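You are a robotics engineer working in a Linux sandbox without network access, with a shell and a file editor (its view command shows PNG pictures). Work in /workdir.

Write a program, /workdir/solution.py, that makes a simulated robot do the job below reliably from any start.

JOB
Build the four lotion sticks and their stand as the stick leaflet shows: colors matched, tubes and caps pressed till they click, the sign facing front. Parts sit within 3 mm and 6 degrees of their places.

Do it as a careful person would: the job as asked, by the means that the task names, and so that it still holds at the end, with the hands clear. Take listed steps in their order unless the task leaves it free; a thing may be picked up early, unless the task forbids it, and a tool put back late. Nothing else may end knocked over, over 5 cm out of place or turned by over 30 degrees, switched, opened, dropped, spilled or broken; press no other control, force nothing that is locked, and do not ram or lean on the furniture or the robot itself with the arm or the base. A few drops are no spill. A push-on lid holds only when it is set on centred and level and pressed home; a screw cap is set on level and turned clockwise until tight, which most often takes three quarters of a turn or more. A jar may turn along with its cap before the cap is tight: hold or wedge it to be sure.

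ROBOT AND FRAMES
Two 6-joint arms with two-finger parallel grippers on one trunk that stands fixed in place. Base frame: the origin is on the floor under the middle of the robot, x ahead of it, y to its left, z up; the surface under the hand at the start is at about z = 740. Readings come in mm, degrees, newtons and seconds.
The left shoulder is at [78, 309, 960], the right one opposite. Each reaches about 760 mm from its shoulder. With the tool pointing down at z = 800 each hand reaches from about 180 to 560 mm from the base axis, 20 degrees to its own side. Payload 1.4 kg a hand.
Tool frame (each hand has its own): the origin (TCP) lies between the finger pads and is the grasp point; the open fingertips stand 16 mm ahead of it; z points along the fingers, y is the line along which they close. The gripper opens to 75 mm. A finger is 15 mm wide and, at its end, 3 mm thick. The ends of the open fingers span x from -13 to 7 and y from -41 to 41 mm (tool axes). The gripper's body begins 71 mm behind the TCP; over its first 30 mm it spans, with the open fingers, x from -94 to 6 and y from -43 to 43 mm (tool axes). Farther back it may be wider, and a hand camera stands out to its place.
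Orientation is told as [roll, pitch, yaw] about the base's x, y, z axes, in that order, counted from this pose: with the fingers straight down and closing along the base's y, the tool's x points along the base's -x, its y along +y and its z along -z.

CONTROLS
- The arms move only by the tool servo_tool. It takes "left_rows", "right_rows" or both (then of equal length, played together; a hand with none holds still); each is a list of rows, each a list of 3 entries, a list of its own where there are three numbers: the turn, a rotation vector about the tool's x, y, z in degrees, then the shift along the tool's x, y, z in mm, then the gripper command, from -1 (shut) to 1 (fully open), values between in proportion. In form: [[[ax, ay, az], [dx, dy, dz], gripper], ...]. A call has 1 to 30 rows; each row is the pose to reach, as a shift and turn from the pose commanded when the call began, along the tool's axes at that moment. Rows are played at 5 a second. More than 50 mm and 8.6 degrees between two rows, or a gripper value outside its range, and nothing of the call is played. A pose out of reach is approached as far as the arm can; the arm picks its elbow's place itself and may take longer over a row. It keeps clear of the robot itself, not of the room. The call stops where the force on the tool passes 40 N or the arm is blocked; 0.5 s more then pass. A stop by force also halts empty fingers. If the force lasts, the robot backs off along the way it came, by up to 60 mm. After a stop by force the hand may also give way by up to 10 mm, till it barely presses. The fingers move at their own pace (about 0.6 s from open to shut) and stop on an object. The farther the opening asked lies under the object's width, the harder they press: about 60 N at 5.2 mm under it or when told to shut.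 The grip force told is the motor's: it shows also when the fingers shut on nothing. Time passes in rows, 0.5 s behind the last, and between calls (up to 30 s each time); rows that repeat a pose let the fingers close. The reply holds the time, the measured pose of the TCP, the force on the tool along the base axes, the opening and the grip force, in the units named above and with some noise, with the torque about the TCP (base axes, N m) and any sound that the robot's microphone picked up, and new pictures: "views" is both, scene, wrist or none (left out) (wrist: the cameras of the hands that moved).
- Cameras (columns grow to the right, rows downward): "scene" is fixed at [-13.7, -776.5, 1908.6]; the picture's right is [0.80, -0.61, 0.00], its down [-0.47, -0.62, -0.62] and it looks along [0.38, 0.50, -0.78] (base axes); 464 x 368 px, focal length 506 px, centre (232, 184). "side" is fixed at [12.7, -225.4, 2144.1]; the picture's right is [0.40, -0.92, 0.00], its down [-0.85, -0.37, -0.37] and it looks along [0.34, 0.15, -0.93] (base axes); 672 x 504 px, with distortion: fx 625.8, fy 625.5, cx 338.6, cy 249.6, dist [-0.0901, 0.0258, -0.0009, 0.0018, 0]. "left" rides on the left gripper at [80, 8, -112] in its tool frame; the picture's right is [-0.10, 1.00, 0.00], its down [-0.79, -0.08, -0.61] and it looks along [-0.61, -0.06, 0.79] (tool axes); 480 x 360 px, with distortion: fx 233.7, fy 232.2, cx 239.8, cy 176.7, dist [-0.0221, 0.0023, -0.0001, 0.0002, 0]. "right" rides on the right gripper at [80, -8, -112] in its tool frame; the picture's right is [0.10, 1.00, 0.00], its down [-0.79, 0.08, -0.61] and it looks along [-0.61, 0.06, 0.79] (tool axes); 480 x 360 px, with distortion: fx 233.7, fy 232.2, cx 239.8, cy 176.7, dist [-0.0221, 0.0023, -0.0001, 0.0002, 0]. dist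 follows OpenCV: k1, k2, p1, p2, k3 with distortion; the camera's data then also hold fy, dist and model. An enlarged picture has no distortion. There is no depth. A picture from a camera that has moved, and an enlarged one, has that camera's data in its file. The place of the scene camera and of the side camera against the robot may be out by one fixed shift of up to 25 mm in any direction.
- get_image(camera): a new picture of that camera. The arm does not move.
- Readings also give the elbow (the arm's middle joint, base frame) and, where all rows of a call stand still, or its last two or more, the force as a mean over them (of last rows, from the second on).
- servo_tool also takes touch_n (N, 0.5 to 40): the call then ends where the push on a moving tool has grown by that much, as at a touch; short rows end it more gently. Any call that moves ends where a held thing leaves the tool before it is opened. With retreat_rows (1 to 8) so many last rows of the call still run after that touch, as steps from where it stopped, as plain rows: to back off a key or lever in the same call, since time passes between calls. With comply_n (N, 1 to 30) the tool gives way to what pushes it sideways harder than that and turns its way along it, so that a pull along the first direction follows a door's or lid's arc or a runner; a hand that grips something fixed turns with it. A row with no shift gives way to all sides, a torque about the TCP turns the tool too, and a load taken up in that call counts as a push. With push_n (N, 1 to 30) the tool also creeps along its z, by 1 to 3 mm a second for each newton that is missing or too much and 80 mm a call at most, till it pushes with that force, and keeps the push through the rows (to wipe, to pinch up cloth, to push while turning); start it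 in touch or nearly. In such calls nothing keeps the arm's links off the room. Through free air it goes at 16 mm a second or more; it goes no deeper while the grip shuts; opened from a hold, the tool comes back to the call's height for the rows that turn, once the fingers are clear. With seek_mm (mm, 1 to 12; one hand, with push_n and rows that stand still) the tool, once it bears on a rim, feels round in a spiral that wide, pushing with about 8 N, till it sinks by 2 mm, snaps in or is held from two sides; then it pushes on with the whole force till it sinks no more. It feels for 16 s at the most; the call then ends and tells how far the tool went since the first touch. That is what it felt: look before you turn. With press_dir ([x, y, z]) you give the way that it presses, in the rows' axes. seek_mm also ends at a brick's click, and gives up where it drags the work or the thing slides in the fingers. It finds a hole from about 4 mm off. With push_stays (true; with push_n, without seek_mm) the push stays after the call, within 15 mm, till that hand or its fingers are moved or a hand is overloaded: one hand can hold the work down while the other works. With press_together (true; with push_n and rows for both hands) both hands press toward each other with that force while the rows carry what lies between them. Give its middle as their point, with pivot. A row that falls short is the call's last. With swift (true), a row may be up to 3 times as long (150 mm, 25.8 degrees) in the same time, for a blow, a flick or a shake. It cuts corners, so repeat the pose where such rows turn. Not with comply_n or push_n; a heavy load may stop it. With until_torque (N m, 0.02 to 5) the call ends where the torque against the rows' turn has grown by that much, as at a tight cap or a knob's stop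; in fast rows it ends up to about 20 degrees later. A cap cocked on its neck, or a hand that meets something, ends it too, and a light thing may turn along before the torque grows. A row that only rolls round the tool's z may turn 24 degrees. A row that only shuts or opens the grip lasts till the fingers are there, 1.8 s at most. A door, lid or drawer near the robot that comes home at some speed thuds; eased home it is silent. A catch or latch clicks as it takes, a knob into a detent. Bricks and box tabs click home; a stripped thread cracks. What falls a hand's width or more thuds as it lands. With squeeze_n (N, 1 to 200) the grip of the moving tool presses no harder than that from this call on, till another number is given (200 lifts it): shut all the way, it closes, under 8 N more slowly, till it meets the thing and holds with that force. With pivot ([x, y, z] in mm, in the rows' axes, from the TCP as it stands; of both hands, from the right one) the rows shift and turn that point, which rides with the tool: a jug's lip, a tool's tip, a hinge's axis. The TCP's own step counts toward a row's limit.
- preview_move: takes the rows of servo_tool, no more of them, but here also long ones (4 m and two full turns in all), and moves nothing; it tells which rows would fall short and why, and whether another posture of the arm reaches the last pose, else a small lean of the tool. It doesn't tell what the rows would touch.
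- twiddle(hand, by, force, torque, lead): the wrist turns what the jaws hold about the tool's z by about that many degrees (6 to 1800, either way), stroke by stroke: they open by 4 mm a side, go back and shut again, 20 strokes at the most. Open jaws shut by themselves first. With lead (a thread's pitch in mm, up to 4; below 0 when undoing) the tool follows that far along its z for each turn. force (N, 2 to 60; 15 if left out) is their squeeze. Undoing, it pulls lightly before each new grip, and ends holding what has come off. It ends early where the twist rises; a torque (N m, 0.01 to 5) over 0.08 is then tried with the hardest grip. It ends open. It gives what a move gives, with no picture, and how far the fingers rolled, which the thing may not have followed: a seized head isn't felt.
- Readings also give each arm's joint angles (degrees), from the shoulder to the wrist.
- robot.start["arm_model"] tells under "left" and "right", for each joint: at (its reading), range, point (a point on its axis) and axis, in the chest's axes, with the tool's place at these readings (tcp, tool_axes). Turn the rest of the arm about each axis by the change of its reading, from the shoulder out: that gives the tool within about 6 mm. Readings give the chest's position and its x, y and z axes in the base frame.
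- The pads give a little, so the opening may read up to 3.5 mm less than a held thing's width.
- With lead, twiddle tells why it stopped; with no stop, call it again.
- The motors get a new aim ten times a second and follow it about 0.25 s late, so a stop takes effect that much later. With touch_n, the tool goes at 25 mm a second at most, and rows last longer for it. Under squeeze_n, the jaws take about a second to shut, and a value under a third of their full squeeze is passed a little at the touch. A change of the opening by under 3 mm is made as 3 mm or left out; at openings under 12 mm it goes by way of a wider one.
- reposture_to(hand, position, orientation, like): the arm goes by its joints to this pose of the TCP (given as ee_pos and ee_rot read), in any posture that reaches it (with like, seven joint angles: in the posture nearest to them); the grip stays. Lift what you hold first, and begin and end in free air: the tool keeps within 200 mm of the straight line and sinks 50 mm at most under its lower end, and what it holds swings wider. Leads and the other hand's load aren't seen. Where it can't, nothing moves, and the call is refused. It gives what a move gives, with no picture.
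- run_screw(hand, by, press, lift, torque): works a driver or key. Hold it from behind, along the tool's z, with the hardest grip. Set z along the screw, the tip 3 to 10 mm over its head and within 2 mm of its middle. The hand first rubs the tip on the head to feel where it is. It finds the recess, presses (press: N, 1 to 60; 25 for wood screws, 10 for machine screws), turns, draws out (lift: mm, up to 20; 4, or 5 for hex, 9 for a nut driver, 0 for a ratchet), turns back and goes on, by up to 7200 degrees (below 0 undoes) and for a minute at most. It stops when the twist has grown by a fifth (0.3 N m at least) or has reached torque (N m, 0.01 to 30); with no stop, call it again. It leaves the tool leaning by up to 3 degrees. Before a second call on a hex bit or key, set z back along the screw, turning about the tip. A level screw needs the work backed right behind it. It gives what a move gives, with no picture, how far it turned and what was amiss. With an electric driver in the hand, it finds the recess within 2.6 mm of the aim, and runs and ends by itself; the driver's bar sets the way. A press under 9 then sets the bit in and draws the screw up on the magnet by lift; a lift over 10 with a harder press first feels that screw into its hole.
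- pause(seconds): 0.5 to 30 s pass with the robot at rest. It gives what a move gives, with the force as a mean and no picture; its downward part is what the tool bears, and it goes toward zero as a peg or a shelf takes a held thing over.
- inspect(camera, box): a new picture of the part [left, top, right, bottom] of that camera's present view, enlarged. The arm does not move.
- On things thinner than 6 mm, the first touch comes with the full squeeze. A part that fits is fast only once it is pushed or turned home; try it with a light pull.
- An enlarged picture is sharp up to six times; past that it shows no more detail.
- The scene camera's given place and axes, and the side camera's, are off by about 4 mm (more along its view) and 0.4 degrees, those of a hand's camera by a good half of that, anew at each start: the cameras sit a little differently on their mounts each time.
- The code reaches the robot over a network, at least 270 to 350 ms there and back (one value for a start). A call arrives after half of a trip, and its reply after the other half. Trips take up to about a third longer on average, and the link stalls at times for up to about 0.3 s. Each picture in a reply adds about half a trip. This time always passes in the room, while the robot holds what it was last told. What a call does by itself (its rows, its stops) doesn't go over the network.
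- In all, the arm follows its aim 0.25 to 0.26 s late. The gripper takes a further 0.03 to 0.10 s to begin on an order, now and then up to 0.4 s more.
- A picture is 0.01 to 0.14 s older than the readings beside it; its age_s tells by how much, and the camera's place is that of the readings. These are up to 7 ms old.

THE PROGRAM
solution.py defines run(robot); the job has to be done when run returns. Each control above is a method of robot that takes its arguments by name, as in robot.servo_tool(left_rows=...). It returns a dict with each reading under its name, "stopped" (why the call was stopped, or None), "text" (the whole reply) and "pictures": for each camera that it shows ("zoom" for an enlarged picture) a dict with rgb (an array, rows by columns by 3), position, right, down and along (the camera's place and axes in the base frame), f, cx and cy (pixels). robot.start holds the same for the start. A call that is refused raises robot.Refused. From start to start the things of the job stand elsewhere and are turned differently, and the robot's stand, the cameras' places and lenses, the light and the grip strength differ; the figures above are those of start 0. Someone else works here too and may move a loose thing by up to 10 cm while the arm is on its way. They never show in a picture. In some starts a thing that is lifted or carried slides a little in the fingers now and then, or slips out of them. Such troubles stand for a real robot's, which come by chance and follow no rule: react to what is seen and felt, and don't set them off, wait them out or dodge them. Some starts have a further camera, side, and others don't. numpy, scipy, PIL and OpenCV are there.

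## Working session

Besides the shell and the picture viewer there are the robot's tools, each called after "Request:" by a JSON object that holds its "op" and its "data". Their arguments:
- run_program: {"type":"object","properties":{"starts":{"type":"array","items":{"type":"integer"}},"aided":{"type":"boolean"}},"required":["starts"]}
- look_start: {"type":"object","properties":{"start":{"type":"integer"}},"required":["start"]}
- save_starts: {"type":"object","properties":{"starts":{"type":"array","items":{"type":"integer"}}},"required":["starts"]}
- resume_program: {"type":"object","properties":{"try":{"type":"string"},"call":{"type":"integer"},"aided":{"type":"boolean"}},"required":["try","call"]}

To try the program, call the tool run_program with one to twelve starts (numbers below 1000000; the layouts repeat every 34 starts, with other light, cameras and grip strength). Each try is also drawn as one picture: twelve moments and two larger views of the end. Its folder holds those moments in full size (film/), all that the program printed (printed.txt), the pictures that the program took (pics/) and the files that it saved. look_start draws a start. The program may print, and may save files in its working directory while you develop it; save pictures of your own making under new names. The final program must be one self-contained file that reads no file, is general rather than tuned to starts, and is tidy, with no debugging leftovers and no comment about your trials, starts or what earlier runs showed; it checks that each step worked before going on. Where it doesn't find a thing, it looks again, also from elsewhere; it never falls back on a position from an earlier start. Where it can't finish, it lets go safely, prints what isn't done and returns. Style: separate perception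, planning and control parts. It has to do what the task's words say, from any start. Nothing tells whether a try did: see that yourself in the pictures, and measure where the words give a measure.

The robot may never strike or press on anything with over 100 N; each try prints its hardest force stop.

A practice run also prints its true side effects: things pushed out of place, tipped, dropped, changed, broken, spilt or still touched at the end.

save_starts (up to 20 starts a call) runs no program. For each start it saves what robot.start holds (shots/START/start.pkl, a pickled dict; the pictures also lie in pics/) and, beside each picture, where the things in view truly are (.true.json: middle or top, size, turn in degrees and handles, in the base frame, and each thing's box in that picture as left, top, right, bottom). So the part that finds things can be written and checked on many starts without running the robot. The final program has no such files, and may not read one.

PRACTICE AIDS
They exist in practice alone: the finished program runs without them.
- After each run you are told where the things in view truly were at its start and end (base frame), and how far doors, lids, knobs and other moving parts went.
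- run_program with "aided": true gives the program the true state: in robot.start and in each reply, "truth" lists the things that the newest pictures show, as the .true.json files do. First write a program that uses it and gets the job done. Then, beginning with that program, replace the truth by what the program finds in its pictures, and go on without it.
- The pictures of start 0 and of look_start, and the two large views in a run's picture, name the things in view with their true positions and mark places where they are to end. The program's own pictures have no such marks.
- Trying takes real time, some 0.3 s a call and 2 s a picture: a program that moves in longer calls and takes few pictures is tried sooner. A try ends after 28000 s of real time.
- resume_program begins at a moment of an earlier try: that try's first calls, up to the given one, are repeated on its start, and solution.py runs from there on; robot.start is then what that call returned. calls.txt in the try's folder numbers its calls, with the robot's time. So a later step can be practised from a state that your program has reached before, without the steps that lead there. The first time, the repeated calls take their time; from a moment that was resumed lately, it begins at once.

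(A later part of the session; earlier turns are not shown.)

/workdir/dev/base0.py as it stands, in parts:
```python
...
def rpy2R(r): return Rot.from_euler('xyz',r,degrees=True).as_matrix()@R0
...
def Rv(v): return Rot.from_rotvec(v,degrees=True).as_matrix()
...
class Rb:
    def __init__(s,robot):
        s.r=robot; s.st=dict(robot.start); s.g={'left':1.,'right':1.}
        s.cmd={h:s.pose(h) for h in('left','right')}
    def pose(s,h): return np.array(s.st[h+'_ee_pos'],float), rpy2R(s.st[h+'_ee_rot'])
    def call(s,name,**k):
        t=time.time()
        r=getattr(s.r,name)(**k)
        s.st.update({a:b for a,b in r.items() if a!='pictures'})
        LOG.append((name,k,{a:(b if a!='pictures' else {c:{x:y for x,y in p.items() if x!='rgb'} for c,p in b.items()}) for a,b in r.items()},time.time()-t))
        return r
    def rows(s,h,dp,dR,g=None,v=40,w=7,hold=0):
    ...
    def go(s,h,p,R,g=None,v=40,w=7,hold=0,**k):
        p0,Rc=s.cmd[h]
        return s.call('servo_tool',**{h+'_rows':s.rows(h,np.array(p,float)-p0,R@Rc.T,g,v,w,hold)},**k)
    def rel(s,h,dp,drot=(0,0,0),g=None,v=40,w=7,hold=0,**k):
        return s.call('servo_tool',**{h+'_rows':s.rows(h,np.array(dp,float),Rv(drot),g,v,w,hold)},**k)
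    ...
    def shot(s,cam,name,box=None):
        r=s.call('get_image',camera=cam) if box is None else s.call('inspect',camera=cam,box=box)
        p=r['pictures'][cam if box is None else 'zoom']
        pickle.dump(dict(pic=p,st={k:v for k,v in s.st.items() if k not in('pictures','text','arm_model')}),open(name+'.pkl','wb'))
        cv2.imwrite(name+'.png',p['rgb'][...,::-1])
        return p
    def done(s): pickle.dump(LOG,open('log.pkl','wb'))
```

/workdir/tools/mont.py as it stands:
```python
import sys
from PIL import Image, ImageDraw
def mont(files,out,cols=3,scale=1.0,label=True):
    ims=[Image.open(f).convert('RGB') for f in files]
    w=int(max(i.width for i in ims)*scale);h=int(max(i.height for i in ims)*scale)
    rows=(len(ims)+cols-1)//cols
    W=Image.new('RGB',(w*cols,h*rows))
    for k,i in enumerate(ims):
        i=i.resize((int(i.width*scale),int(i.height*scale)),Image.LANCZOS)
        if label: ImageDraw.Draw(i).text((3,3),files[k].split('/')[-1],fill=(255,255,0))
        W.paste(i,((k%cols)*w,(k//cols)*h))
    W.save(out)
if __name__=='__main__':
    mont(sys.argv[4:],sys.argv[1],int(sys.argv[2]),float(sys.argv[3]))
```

View /tmp/a.png

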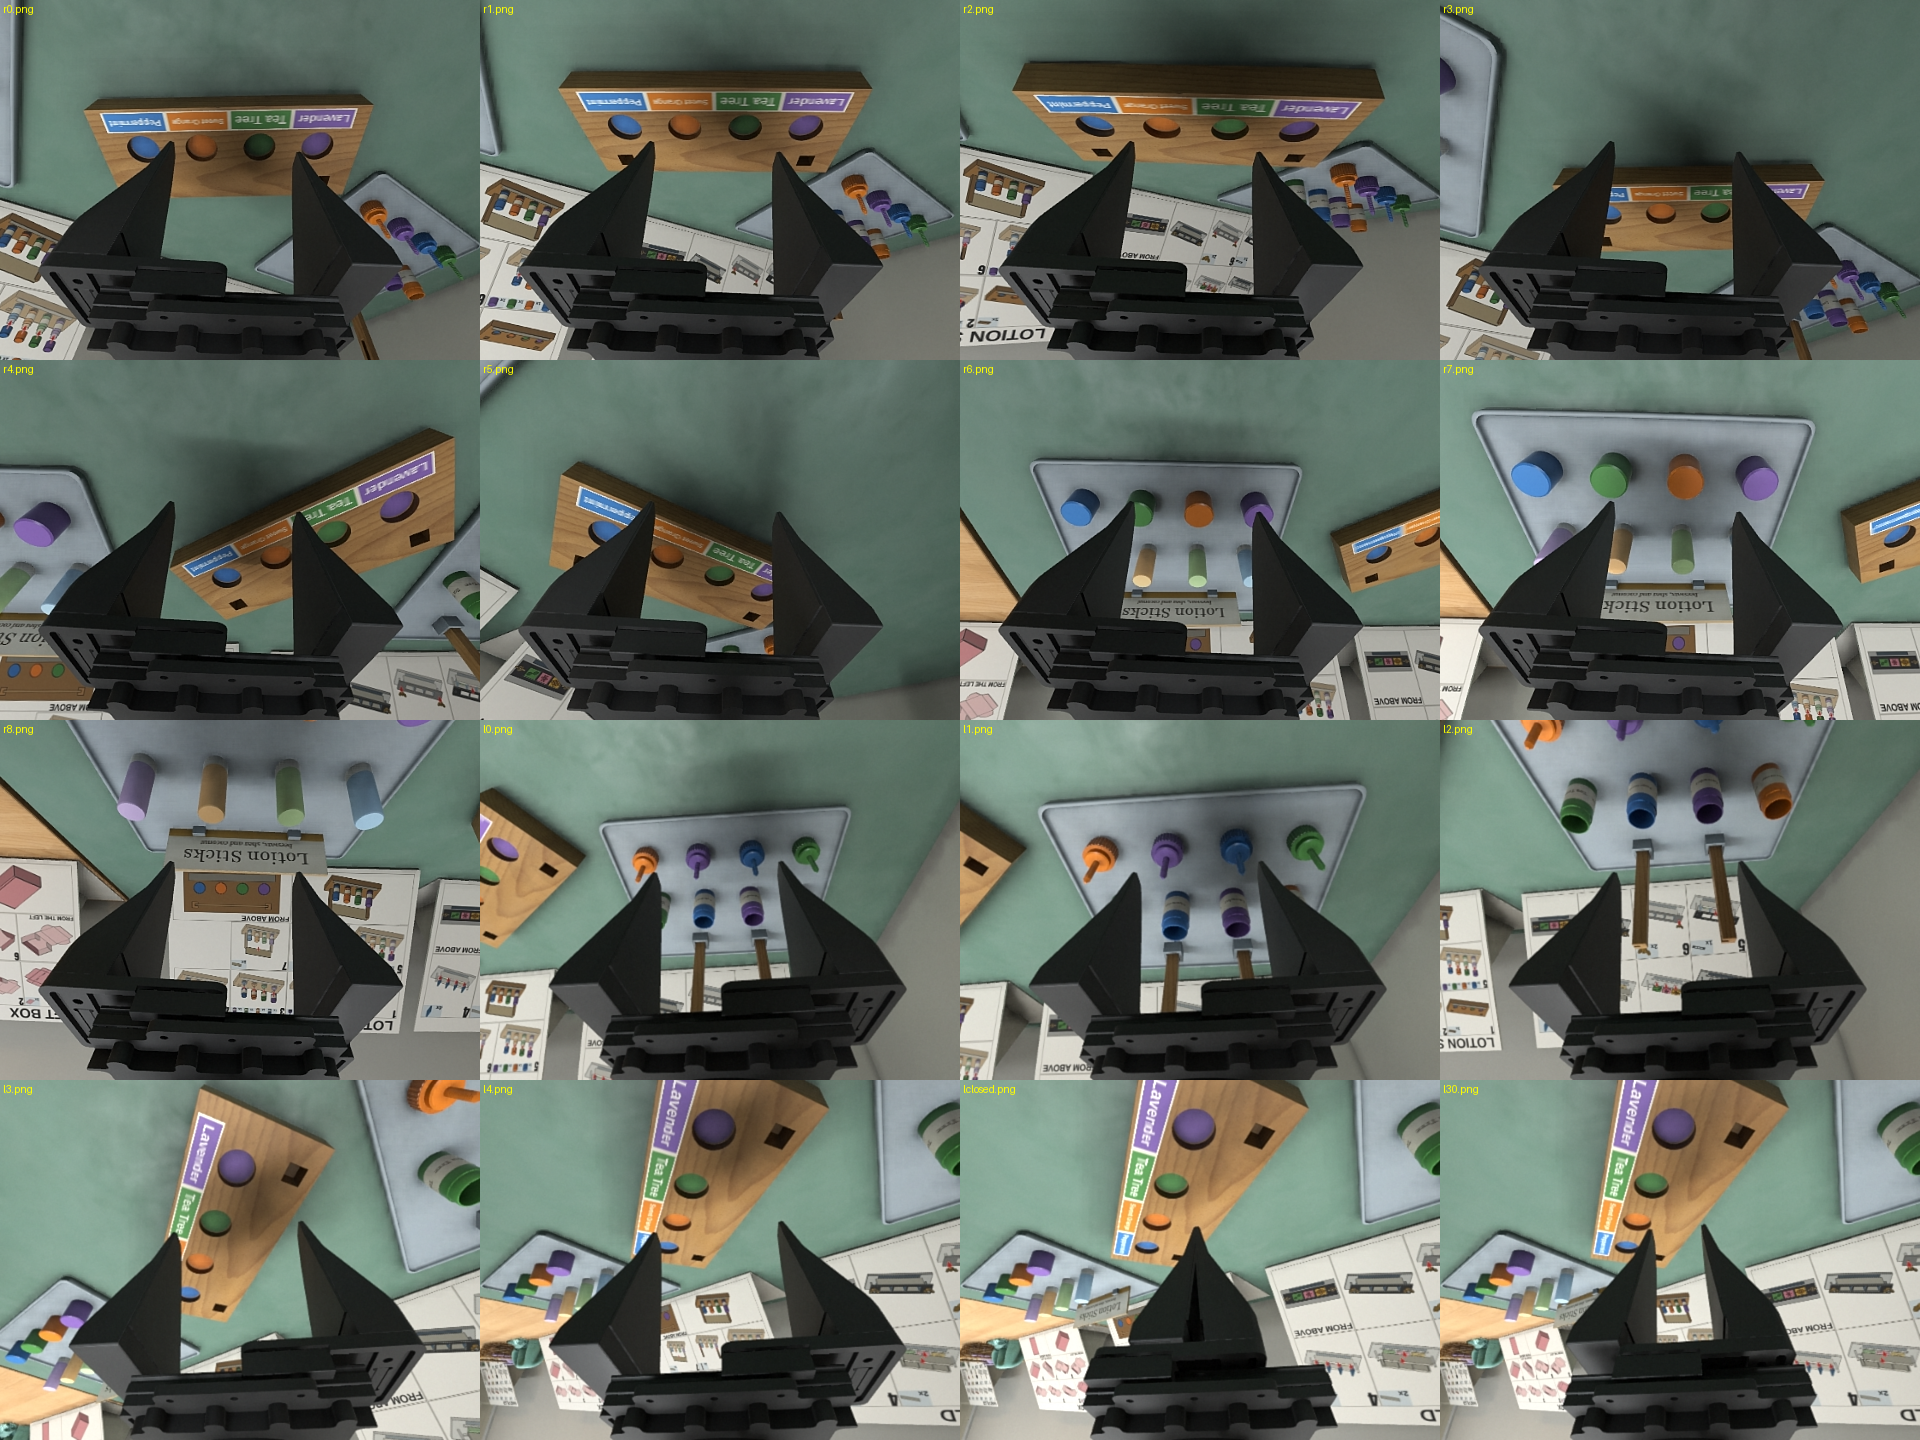

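View /tmp/b.png

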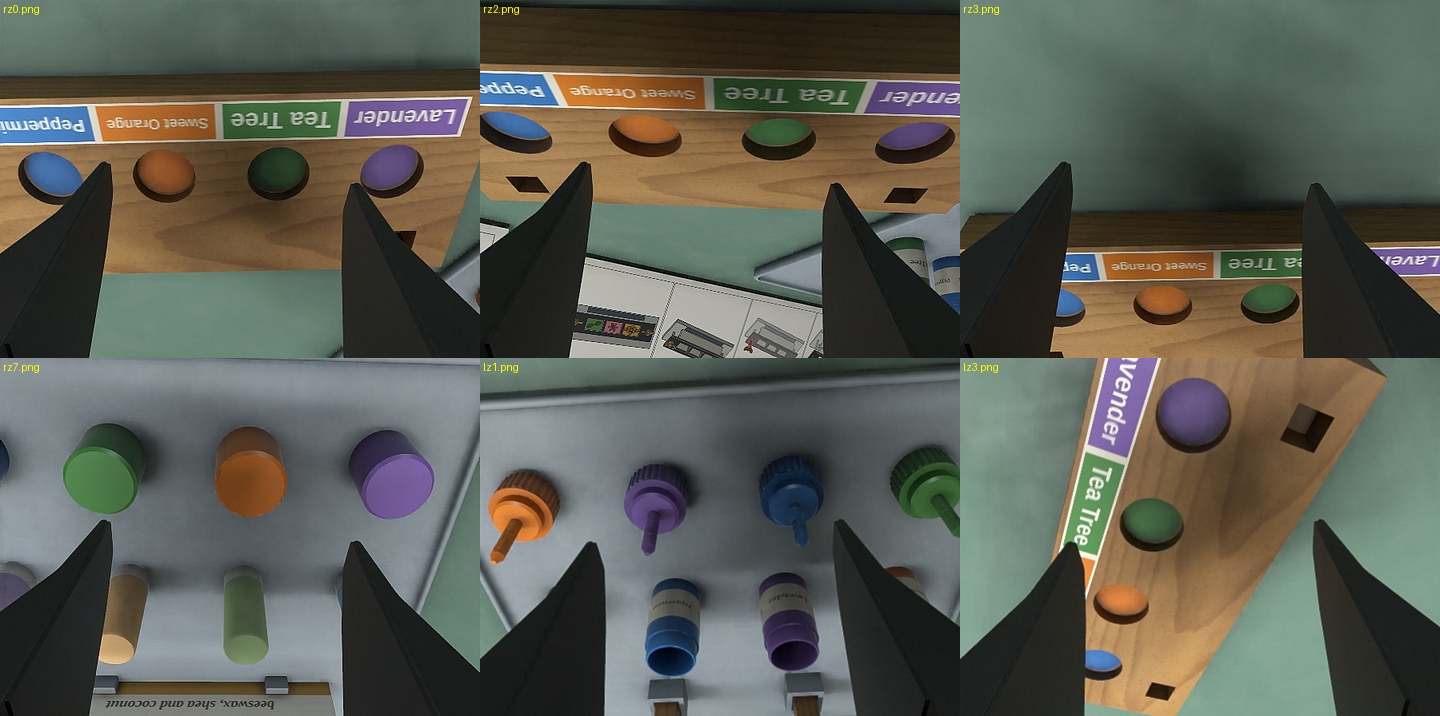

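```bash
cd /workdir; python3 - <<'E'
import re
s=open('dev/base0.py').read()
s=s.replace("""        return s.call('servo_tool',**{h+'_rows':s.rows(h,np.array(p,float)-p0,R@Rc.T,g,v,w,hold)},**k)
""","""        r=s.call('servo_tool',**{h+'_rows':s.rows(h,np.array(p,float)-p0,R@Rc.T,g,v,w,hold)},**k)
        if r['stopped'] or 'out of reach' in r['text']:
            print('!!',r['stopped'],[l for l in r['text'].split('\\n') if 'reach' in l]); s.cmd[h]=s.pose(h)
        return r
    def zoom(s,h,name,P,half):
        p,R=s.pose(h)
        c=s.cam[h]; q=c[1].T@(R.T@(np.array(P,float)-p)-c[0])
        u,v=239.8+233.7*q[0]/q[2],176.7+232.2*q[1]/q[2]
        u=np.clip(u,half,480-half);v=np.clip(v,half*.75,360-half*.75)
        return s.shot(h,name,[int(u-half),int(v-half*.75),int(u+half),int(v+half*.75)])
""")
s=s.replace("""        s.cmd={h""","""        s.cam={}
        for h in('left','right'):
            c=robot.start['pictures'].get(h)
            if c is None: c=robot.get_image(camera=h)['pictures'][h]
            p,R=s.pose(h); s.cam[h]=(R.T@(c['position']-p),R.T@np.stack([c['right'],c['down'],c['along']],1))
        s.cmd={h""")
open('dev/base0.py','w').write(s)
E
cat > dev/e2.py <<'E'
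def run(robot):
    b=Rb(robot)
    try:
        h='left'
        b.go(h,[400,330,900],rpy2R([0,0,0]))
        b.go(h,[430,300,820],rpy2R([0,-40,0]),hold=1); b.shot(h,'dial0'); b.zoom(h,'dial0z',[467,299,772],55)
        b.go(h,[455,300,830],rpy2R([0,0,0]),hold=1); b.shot(h,'dial1'); b.zoom(h,'dial1z',[467,299,772],55)
        b.go(h,[520,300,850],rpy2R([0,-40,0]),hold=1); b.shot(h,'tube0'); b.zoom(h,'tube0z',[541,297,772],55)
        b.go(h,[530,300,835],rpy2R([0,-15,0]),hold=1); b.shot(h,'tube1'); b.zoom(h,'tube1z',[541,297,772],55)
        b.go(h,[590,277,930],rpy2R([0,-45,0]),hold=1); b.shot(h,'post0'); b.zoom(h,'post0z',[636,277,895],45); b.zoom(h,'post0y',[636,277,755],45)
        b.go(h,[620,240,940],rpy2R([0,-45,30]),hold=1); b.shot(h,'post1'); b.zoom(h,'post1z',[636,277,870],70)
        b.go(h,[660,277,950],rpy2R([0,-40,0]),hold=1); b.shot(h,'post2'); b.zoom(h,'post2z',[636,277,895],45)
        k=0
        for p,r in [([440,150,900],[0,0,-40]),([440,60,860],[0,-20,-30]),([440,60,860],[0,-40,-30]),([440,60,860],[0,-20,0]),([440,60,860],[0,-20,-60]),([440,60,860],[0,-20,-100]),([440,40,830],[0,-20,30]),([440,40,920],[0,-30,0]),([380,40,900],[0,-10,0]),([380,40,820],[0,-10,0]),([480,0,820],[0,-30,-30]),([480,0,860],[0,-30,-30]),([480,0,820],[0,-30,-30]),([480,0,800],[0,-30,-30]),([480,0,820],[0,-30,-30]),([480,20,820],[0,-30,-30]),([480,0,820],[0,-30,-30]),([480,-20,820],[0,-30,-30]),([480,0,820],[0,-30,-30])]:
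            b.go(h,p,rpy2R(r),hold=1); b.shot(h,f'L{k}'); k+=1
        b.go(h,[300,400,950],rpy2R([0,0,0]))
        h='right'
        b.go(h,[400,-300,900],rpy2R([0,0,0]))
        b.go(h,[430,-304,820],rpy2R([0,-40,0]),hold=1); b.shot(h,'cap0'); b.zoom(h,'cap0z',[469,-304,760],55)
        b.go(h,[520,-304,850],rpy2R([0,-40,0]),hold=1); b.shot(h,'ref0'); b.zoom(h,'ref0z',[544,-302,775],55)
        b.go(h,[600,-333,860],rpy2R([0,-40,0]),hold=1); b.shot(h,'sign0'); b.zoom(h,'sign0z',[640,-283,755],55)
        b.go(h,[620,-333,860],rpy2R([0,-30,0])@Rv([0,0,80]),hold=1); b.shot(h,'sign1'); b.zoom(h,'sign1z',[640,-333,775],80)
        b.go(h,[450,-200,900],rpy2R([0,-10,0]))
        k=0
        for p,r in [([440,-60,880],[0,-10,40]),([440,-30,860],[0,-20,30]),([440,-30,860],[0,-40,30]),([440,-30,860],[0,-20,0]),([440,-30,860],[0,-20,60]),([440,-30,860],[0,-20,100]),([440,-30,830],[0,-20,-30]),([440,-20,920],[0,-30,0]),([380,-20,900],[0,-10,0]),([380,-20,820],[0,-10,0]),([480,0,820],[0,-30,30]),([480,0,860],[0,-30,30]),([480,0,820],[0,-30,30]),([480,0,800],[0,-30,30]),([480,0,820],[0,-30,30]),([480,20,820],[0,-30,30]),([480,0,820],[0,-30,30]),([480,-20,820],[0,-30,30]),([480,0,820],[0,-30,30])]:
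            b.go(h,p,rpy2R(r),hold=1); b.shot(h,f'R{k}'); k+=1
        b.shot(h,'Rz',[60,0,420,270]); b.shot(h,'Rzz',[160,30,320,150])
        b.go(h,[330,-150,900],rpy2R([0,0,0]))
        for g in (1,0.4,-0.2,-0.7,-1):
            b.rel(h,[0,0,0],g=g,hold=3); b.shot(h,f'fing{g}'); b.shot(h,f'fingz{g}',[140,100,340,250])
    finally: b.done()
E
cat dev/base0.py dev/e2.py > solution.py
```

```text
(no output)
```

Request:
{"op": "run_program", "data": {"starts": [4,38]}}

```text
start 4: the program ran to its end; ended at 163 s after 132 calls; force stops 0; side effects: none; picture: runs/004_start4/film.png
truly, at the start (base frame, mm): counter stand middle [484.0, 15.0, 755.0], turned -56.0 degrees; purple twist dial middle [467.0, 299.0, 772.0], turned -91.0 degrees; purple balm refill middle [547.0, -434.0, 774.0], turned -89.0 degrees; green twist dial middle [470.0, 431.0, 772.0], turned -91.0 degrees; green balm refill middle [544.0, -302.0, 774.0], turned -89.0 degrees; orange twist dial middle [465.0, 233.0, 772.0], turned -91.0 degrees; orange balm refill middle [546.0, -368.0, 774.0], turned -89.0 degrees; blue twist dial middle [468.0, 365.0, 772.0], turned -91.0 degrees; blue balm refill middle [542.0, -236.0, 774.0], turned -89.0 degrees; slotted post middle [639.0, 377.0, 820.0], turned -91.0 degrees; slotted post middle [636.0, 277.0, 820.0], turned -91.0 degrees; wooden sign middle [640.0, -333.0, 775.0], turned -89.0 degrees; purple tube middle [543.0, 363.0, 771.0], turned -91.0 degrees; purple cap middle [467.0, -238.0, 760.0], turned -89.0 degrees; green tube middle [540.0, 231.0, 771.0], turned -91.0 degrees; green cap middle [471.0, -370.0, 760.0], turned -89.0 degrees
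truly, at the end (base frame, mm): counter stand middle [484.0, 15.0, 755.0], turned -56.0 degrees; purple twist dial middle [467.0, 299.0, 772.0], turned -91.0 degrees; purple balm refill middle [547.0, -434.0, 774.0], turned -89.0 degrees; green twist dial middle [470.0, 431.0, 772.0], turned -91.0 degrees; green balm refill middle [544.0, -302.0, 774.0], turned -89.0 degrees; orange twist dial middle [465.0, 233.0, 772.0], turned -91.0 degrees; orange balm refill middle [546.0, -368.0, 774.0], turned -89.0 degrees; blue twist dial middle [468.0, 365.0, 772.0], turned -91.0 degrees; blue balm refill middle [542.0, -236.0, 774.0], turned -89.0 degrees; slotted post middle [639.0, 377.0, 820.0], turned -91.0 degrees; slotted post middle [636.0, 277.0, 820.0], turned -91.0 degrees; wooden sign middle [640.0, -333.0, 775.0], turned -89.0 degrees; purple tube middle [543.0, 363.0, 771.0], turned -91.0 degrees; purple cap middle [467.0, -238.0, 760.0], turned -89.0 degrees; green tube middle [540.0, 231.0, 771.0], turned -91.0 degrees; green cap middle [471.0, -370.0, 760.0], turned -89.0 degrees

start 38: the program ran to its end; ended at 147 s after 132 calls; force stops 0; side effects: none; picture: runs/004_start38/film.png
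truly, at the start (base frame, mm): counter stand middle [484.0, 14.0, 755.0], turned -56.0 degrees; purple twist dial middle [467.0, 298.0, 772.0], turned -91.0 degrees; purple balm refill middle [547.0, -434.0, 774.0], turned -89.0 degrees; green twist dial middle [470.0, 430.0, 772.0], turned -91.0 degrees; green balm refill middle [544.0, -302.0, 774.0], turned -89.0 degrees; orange twist dial middle [465.0, 233.0, 772.0], turned -91.0 degrees; orange balm refill middle [545.0, -368.0, 774.0], turned -89.0 degrees; blue twist dial middle [469.0, 364.0, 772.0], turned -91.0 degrees; blue balm refill middle [542.0, -236.0, 774.0], turned -89.0 degrees; slotted post middle [639.0, 377.0, 820.0], turned -91.0 degrees; slotted post middle [636.0, 277.0, 820.0], turned -91.0 degrees; wooden sign middle [640.0, -333.0, 775.0], turned -89.0 degrees; purple tube middle [544.0, 363.0, 771.0], turned -91.0 degrees; purple cap middle [467.0, -238.0, 760.0], turned -89.0 degrees; green tube middle [540.0, 231.0, 771.0], turned -91.0 degrees; green cap middle [470.0, -370.0, 760.0], turned -89.0 degrees
truly, at the end (base frame, mm): counter stand middle [484.0, 14.0, 755.0], turned -56.0 degrees; purple twist dial middle [467.0, 298.0, 772.0], turned -91.0 degrees; purple balm refill middle [547.0, -434.0, 774.0], turned -89.0 degrees; green twist dial middle [470.0, 430.0, 772.0], turned -91.0 degrees; green balm refill middle [544.0, -302.0, 774.0], turned -89.0 degrees; orange twist dial middle [465.0, 233.0, 772.0], turned -91.0 degrees; orange balm refill middle [545.0, -368.0, 774.0], turned -89.0 degrees; blue twist dial middle [469.0, 364.0, 772.0], turned -91.0 degrees; blue balm refill middle [542.0, -236.0, 774.0], turned -89.0 degrees; slotted post middle [639.0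, 377.0, 820.0], turned -91.0 degrees; slotted post middle [636.0, 277.0, 820.0], turned -91.0 degrees; wooden sign middle [640.0, -333.0, 775.0], turned -89.0 degrees; purple tube middle [544.0, 363.0, 771.0], turned -91.0 degrees; purple cap middle [467.0, -238.0, 760.0], turned -89.0 degrees; green tube middle [540.0, 231.0, 771.0], turned -91.0 degrees; green cap middle [470.0, -370.0, 760.0], turned -89.0 degrees
```

```bash
cd /workdir; ls runs; cd runs/004*; python3 ../../tools/mont.py /tmp/a.png 4 1 dial0z.png dial1z.png tube0z.png tube1z.png post0z.png post0y.png post1z.png post2z.png cap0z.png ref0z.png sign0z.png sign1z.png post1.png post2.png sign0.png sign1.png
```

```text
002_start4
003_start4
004_start38
004_start4bash: cd: too many arguments
python3.13: can't open file '/workdir/../../tools/mont.py': [Errno 2] No such file or directory
```

View /tmp/a.png

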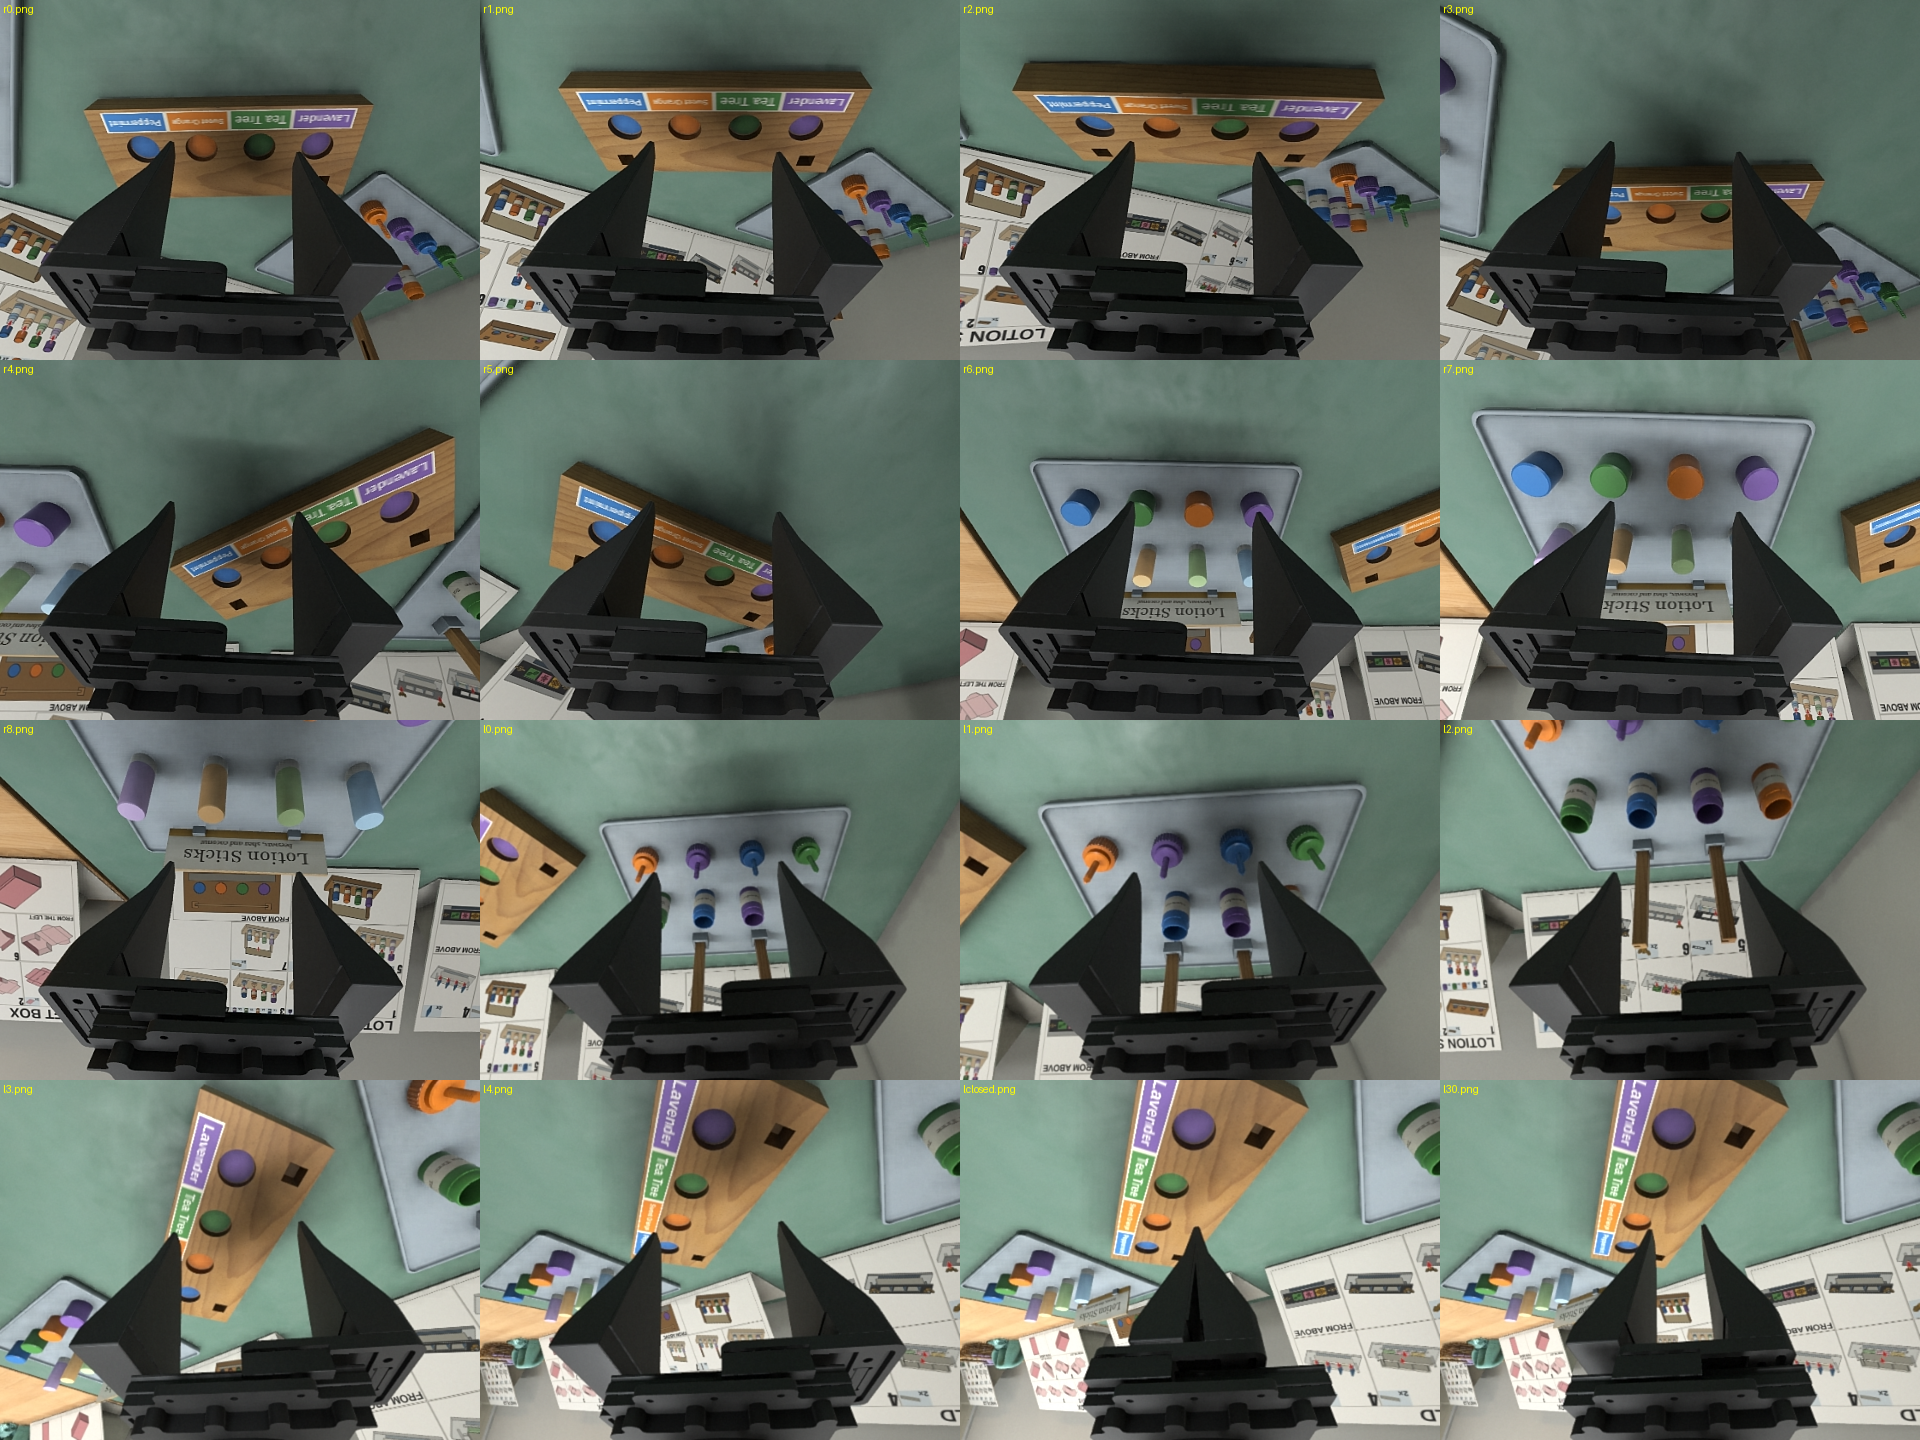

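```bash
cd /workdir/runs/004_start4; cat printed.txt; python3 ../../tools/mont.py /tmp/a.png 4 1 dial0z.png dial1z.png tube0z.png tube1z.png post0z.png post0y.png post1z.png post2z.png cap0z.png ref0z.png sign0z.png sign1z.png post1.png post2.png sign0.png sign1.png
```

```text
(no output)
```

View /tmp/a.png

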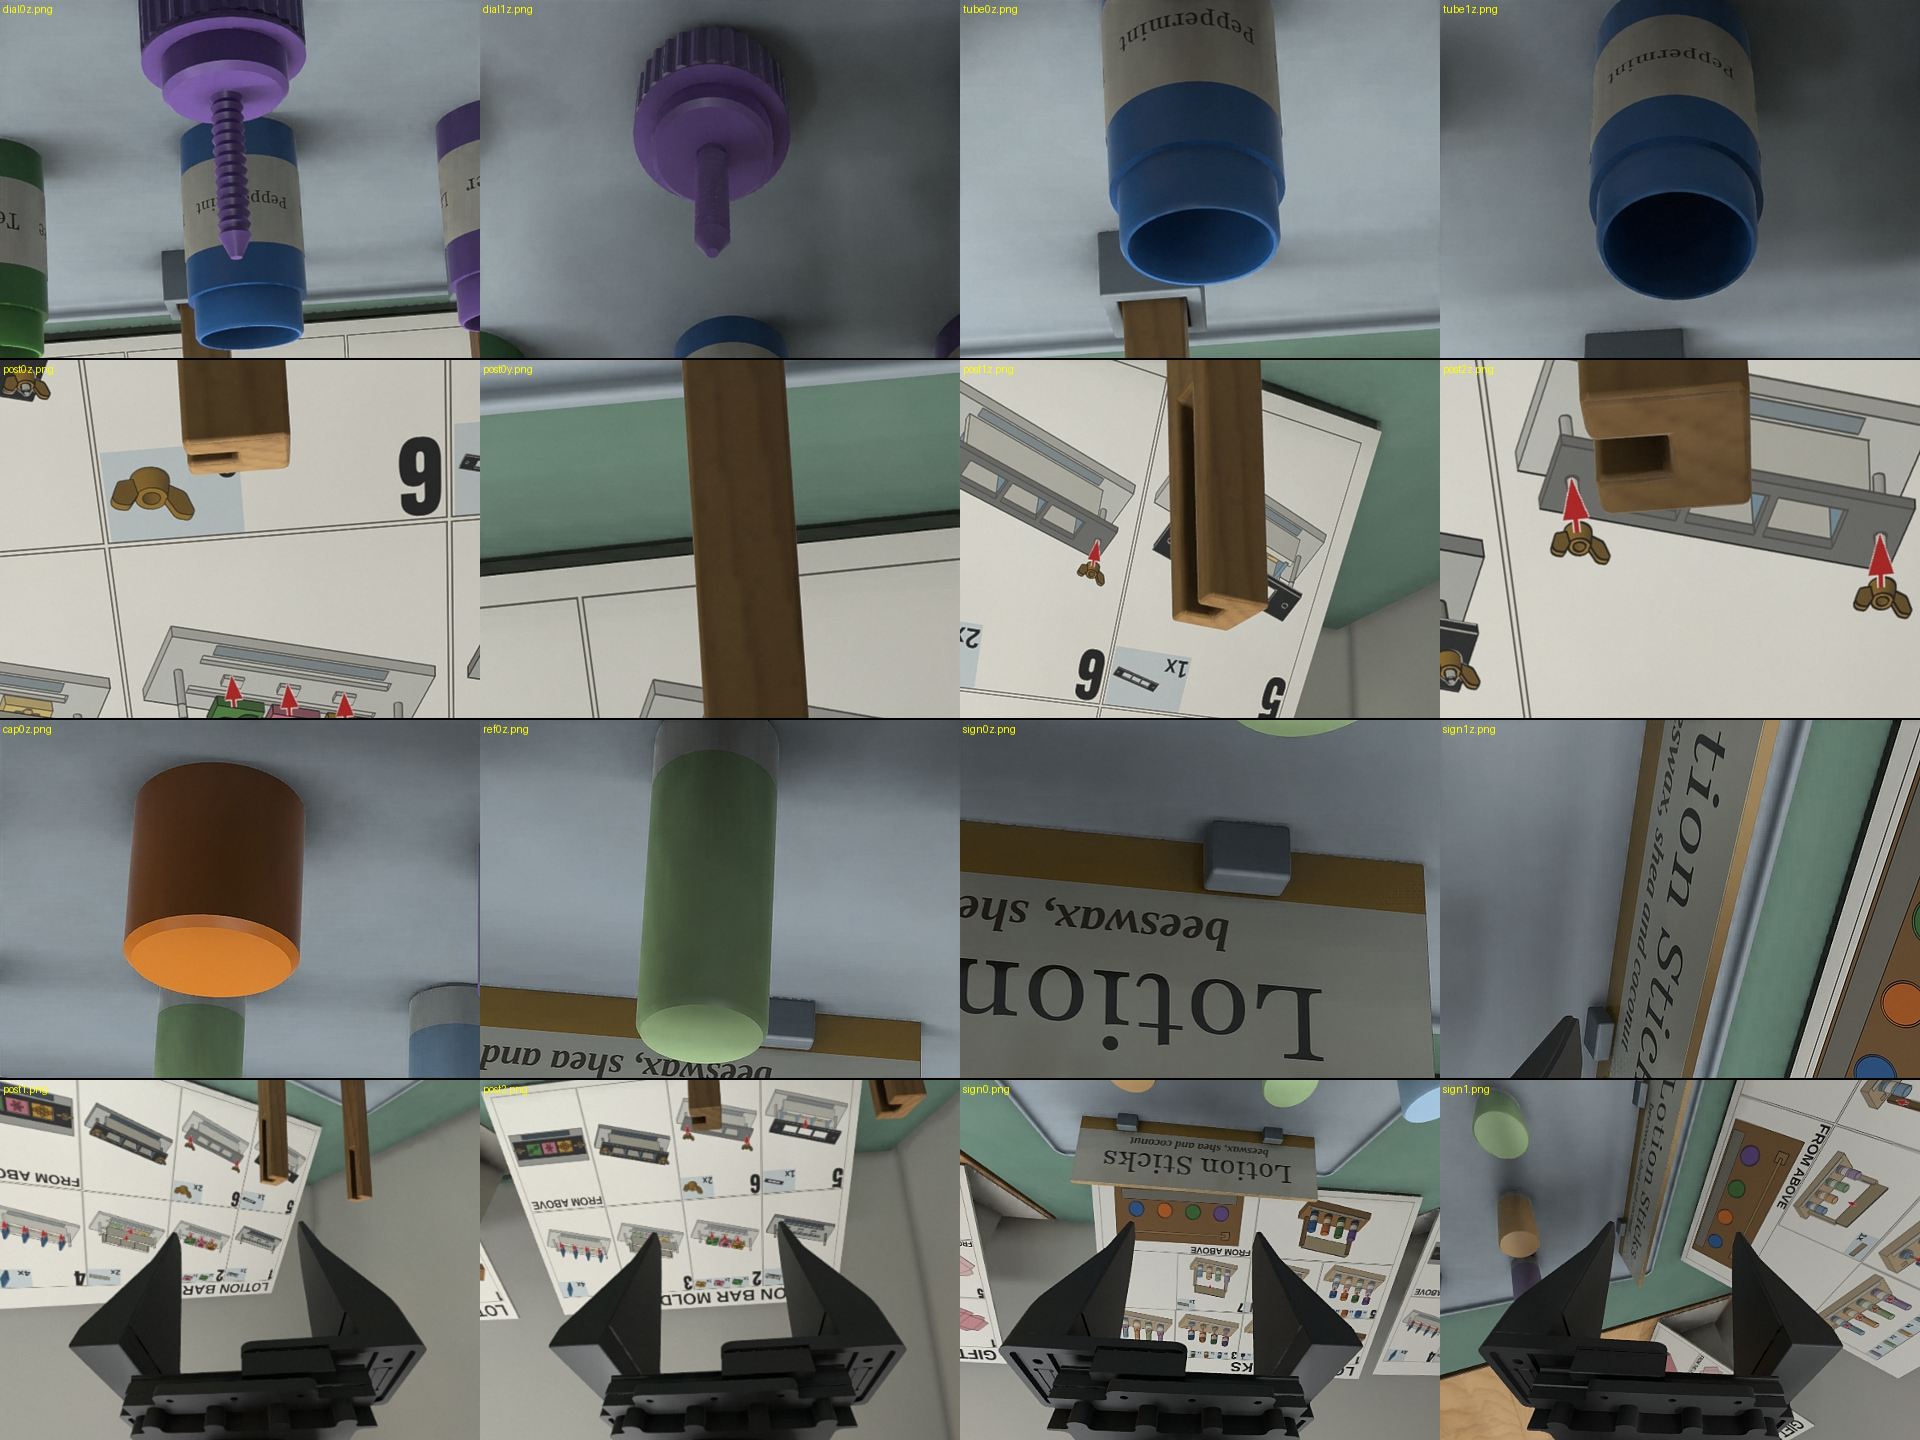

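```bash
cd /workdir; cat > /tmp/cs.py <<'E'
import pickle,numpy as np,cv2,json,glob
np.set_printoptions(precision=2,suppress=True,linewidth=200)
def proj(p,P):
    R=np.stack([p['right'],p['down'],p['along']],1);q=(np.array(P,float)-p['position'])@R
    x=q[...,:2]/q[...,2:];r2=(x**2).sum(-1,keepdims=True)
    d=p.get('dist')
    if d is not None: x=x*(1+d[0]*r2+d[1]*r2**2)
    return x*[p['f'],p.get('fy',p['f'])]+[p['cx']-.5,p['cy']-.5]
def ch(c):
    l=np.log(c+4.);return np.array([l[0]-l[1],l[2]-l[1],l.mean()])
for s in range(20):
    d=pickle.load(open(f'shots/{s}/start.pkl','rb'))
    out=f'{s:2d} '
    for c in('scene','side','left','right'):
        p=d['pictures'][c];im=p['rgb'].astype(float)
        g=np.array([[x,y,740] for x in range(200,380,10) for y in range(-500,450,10)])
        uv=proj(p,g).round().astype(int);ok=(uv[:,0]>=0)&(uv[:,0]<im.shape[1])&(uv[:,1]>=0)&(uv[:,1]<im.shape[0])
        v=im[uv[ok,1],uv[ok,0]];v=v[(v[:,1]>v[:,0]*1.08)&(v[:,1]>45)]
        n=im-cv2.GaussianBlur(im,(0,0),1.5);n=n[uv[ok,1],uv[ok,0]]
        out+=f'{c} {ch(np.median(v,0))} n={np.median(abs(n))*1.48:.1f} | '
    print(out)
E
python3 /tmp/cs.py; cd runs/004_start38;  python3 ../../tools/mont.py /tmp/a.png 4 1 L0.png L2.png L5.png L10.png R0.png R2.png R5.png R10.png Rz.png Rzz.png fingz1.png fingz-1.png fingz-0.2.png fing-0.2.png tube0.png ref0.png
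```

```text
 0 scene [-0.22 -0.08  4.54] n=1.5 | side [-0.2  -0.06  4.63] n=2.5 | left [-0.19 -0.08  4.8 ] n=0.9 | right [-0.2  -0.05  4.55] n=0.8 | 
 1 scene [-0.18 -0.12  4.39] n=2.6 | side [-0.19 -0.07  4.69] n=1.1 | left [-0.19 -0.08  4.78] n=1.0 | right [-0.22 -0.09  4.56] n=0.8 | 
 2 scene [-0.24 -0.03  4.71] n=1.2 | side [-0.25  0.    4.79] n=3.0 | left [-0.23  0.02  5.  ] n=1.6 | right [-0.25  0.01  4.81] n=0.8 | 
 3 scene [-0.25 -0.05  4.63] n=1.3 | side [-0.2 -0.1  4.7] n=2.0 | left [-0.2  -0.09  4.87] n=1.7 | right [-0.23 -0.08  4.71] n=1.6 | 
 4 scene [-0.23 -0.09  4.72] n=1.1 | side [-0.21 -0.1   4.68] n=1.0 | left [-0.19 -0.1   4.93] n=0.9 | right [-0.22 -0.1   4.46] n=0.8 | 
 5 scene [-0.23 -0.09  4.71] n=2.1 | side [-0.33 -0.01  4.63] n=1.4 | left [-0.2  -0.09  4.74] n=1.0 | right [-0.2  -0.15  4.62] n=1.4 | 
 6 scene [-0.16 -0.11  4.71] n=2.9 | side [-0.15 -0.12  4.66] n=1.2 | left [-0.19 -0.12  4.84] n=1.6 | right [-0.15 -0.13  4.75] n=1.9 | 
 7 scene [-0.23 -0.12  4.39] n=1.7 | side [-0.24 -0.04  4.3 ] n=1.0 | left [-0.2  -0.07  4.4 ] n=1.0 | right [-0.15 -0.08  4.54] n=0.9 | 
 8 scene [-0.17 -0.14  4.62] n=2.3 | side [-0.18 -0.12  4.7 ] n=0.9 | left [-0.2  -0.1   4.67] n=1.2 | right [-0.28 -0.1   4.76] n=1.1 | 
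 9 scene [-0.2  -0.07  4.72] n=1.6 | side [-0.15 -0.08  4.59] n=2.3 | left [-0.18 -0.05  4.85] n=1.4 | right [-0.18 -0.03  4.71] n=0.7 | 
10 scene [-0.13 -0.13  4.62] n=1.3 | side [-0.16 -0.11  4.66] n=1.7 | left [-0.19 -0.09  4.55] n=1.6 | right [-0.15 -0.07  4.7 ] n=1.0 | 
11 scene [-0.24 -0.1   4.47] n=2.4 | side [-0.23 -0.07  4.52] n=1.8 | left [-0.18 -0.09  4.69] n=1.0 | right [-0.25 -0.06  4.64] n=0.8 | 
12 scene [-0.21 -0.06  4.58] n=1.3 | side [-0.2  -0.06  4.61] n=1.8 | left [-0.23 -0.07  4.79] n=0.7 | right [-0.26 -0.04  4.78] n=2.3 | 
13 scene [-0.21 -0.08  4.68] n=2.0 | side [-0.18 -0.08  4.77] n=2.5 | left [-0.19 -0.08  4.76] n=1.3 | right [-0.2  -0.09  4.79] n=0.9 | 
14 scene [-0.19 -0.04  4.58] n=2.0 | side [-0.2  -0.02  4.57] n=1.4 | left [-0.2  -0.01  4.62] n=1.7 | right [-0.19 -0.03  4.69] n=0.8 | 
15 scene [-0.33 -0.02  4.44] n=2.8 | side [-0.24 -0.09  4.39] n=0.9 | left [-0.22 -0.07  4.57] n=2.2 | right [-0.21 -0.08  4.53] n=1.3 | 
16 scene [-0.23 -0.04  4.7 ] n=1.6 | side [-0.2  -0.04  4.9 ] n=1.2 | left [-0.19 -0.04  5.07] n=1.9 | right [-0.25  0.    4.79] n=0.7 | 
17 scene [-0.2  -0.11  4.4 ] n=0.9 | side [-0.21 -0.08  4.51] n=1.2 | left [-0.18 -0.11  4.71] n=1.0 | right [-0.19 -0.11  4.54] n=0.8 | 
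18 scene [-0.19 -0.12  4.48] n=2.0 | side [-0.14 -0.12  4.62] n=1.3 | left [-0.15 -0.14  4.74] n=1.5 | right [-0.2  -0.12  4.51] n=0.9 | 
19 scene [-0.24 -0.05  4.5 ] n=1.4 | side [-0.19 -0.07  4.58] n=1.1 | left [-0.22 -0.07  4.65] n=0.8 | right [-0.21 -0.06  4.61] n=1.1 | 
```

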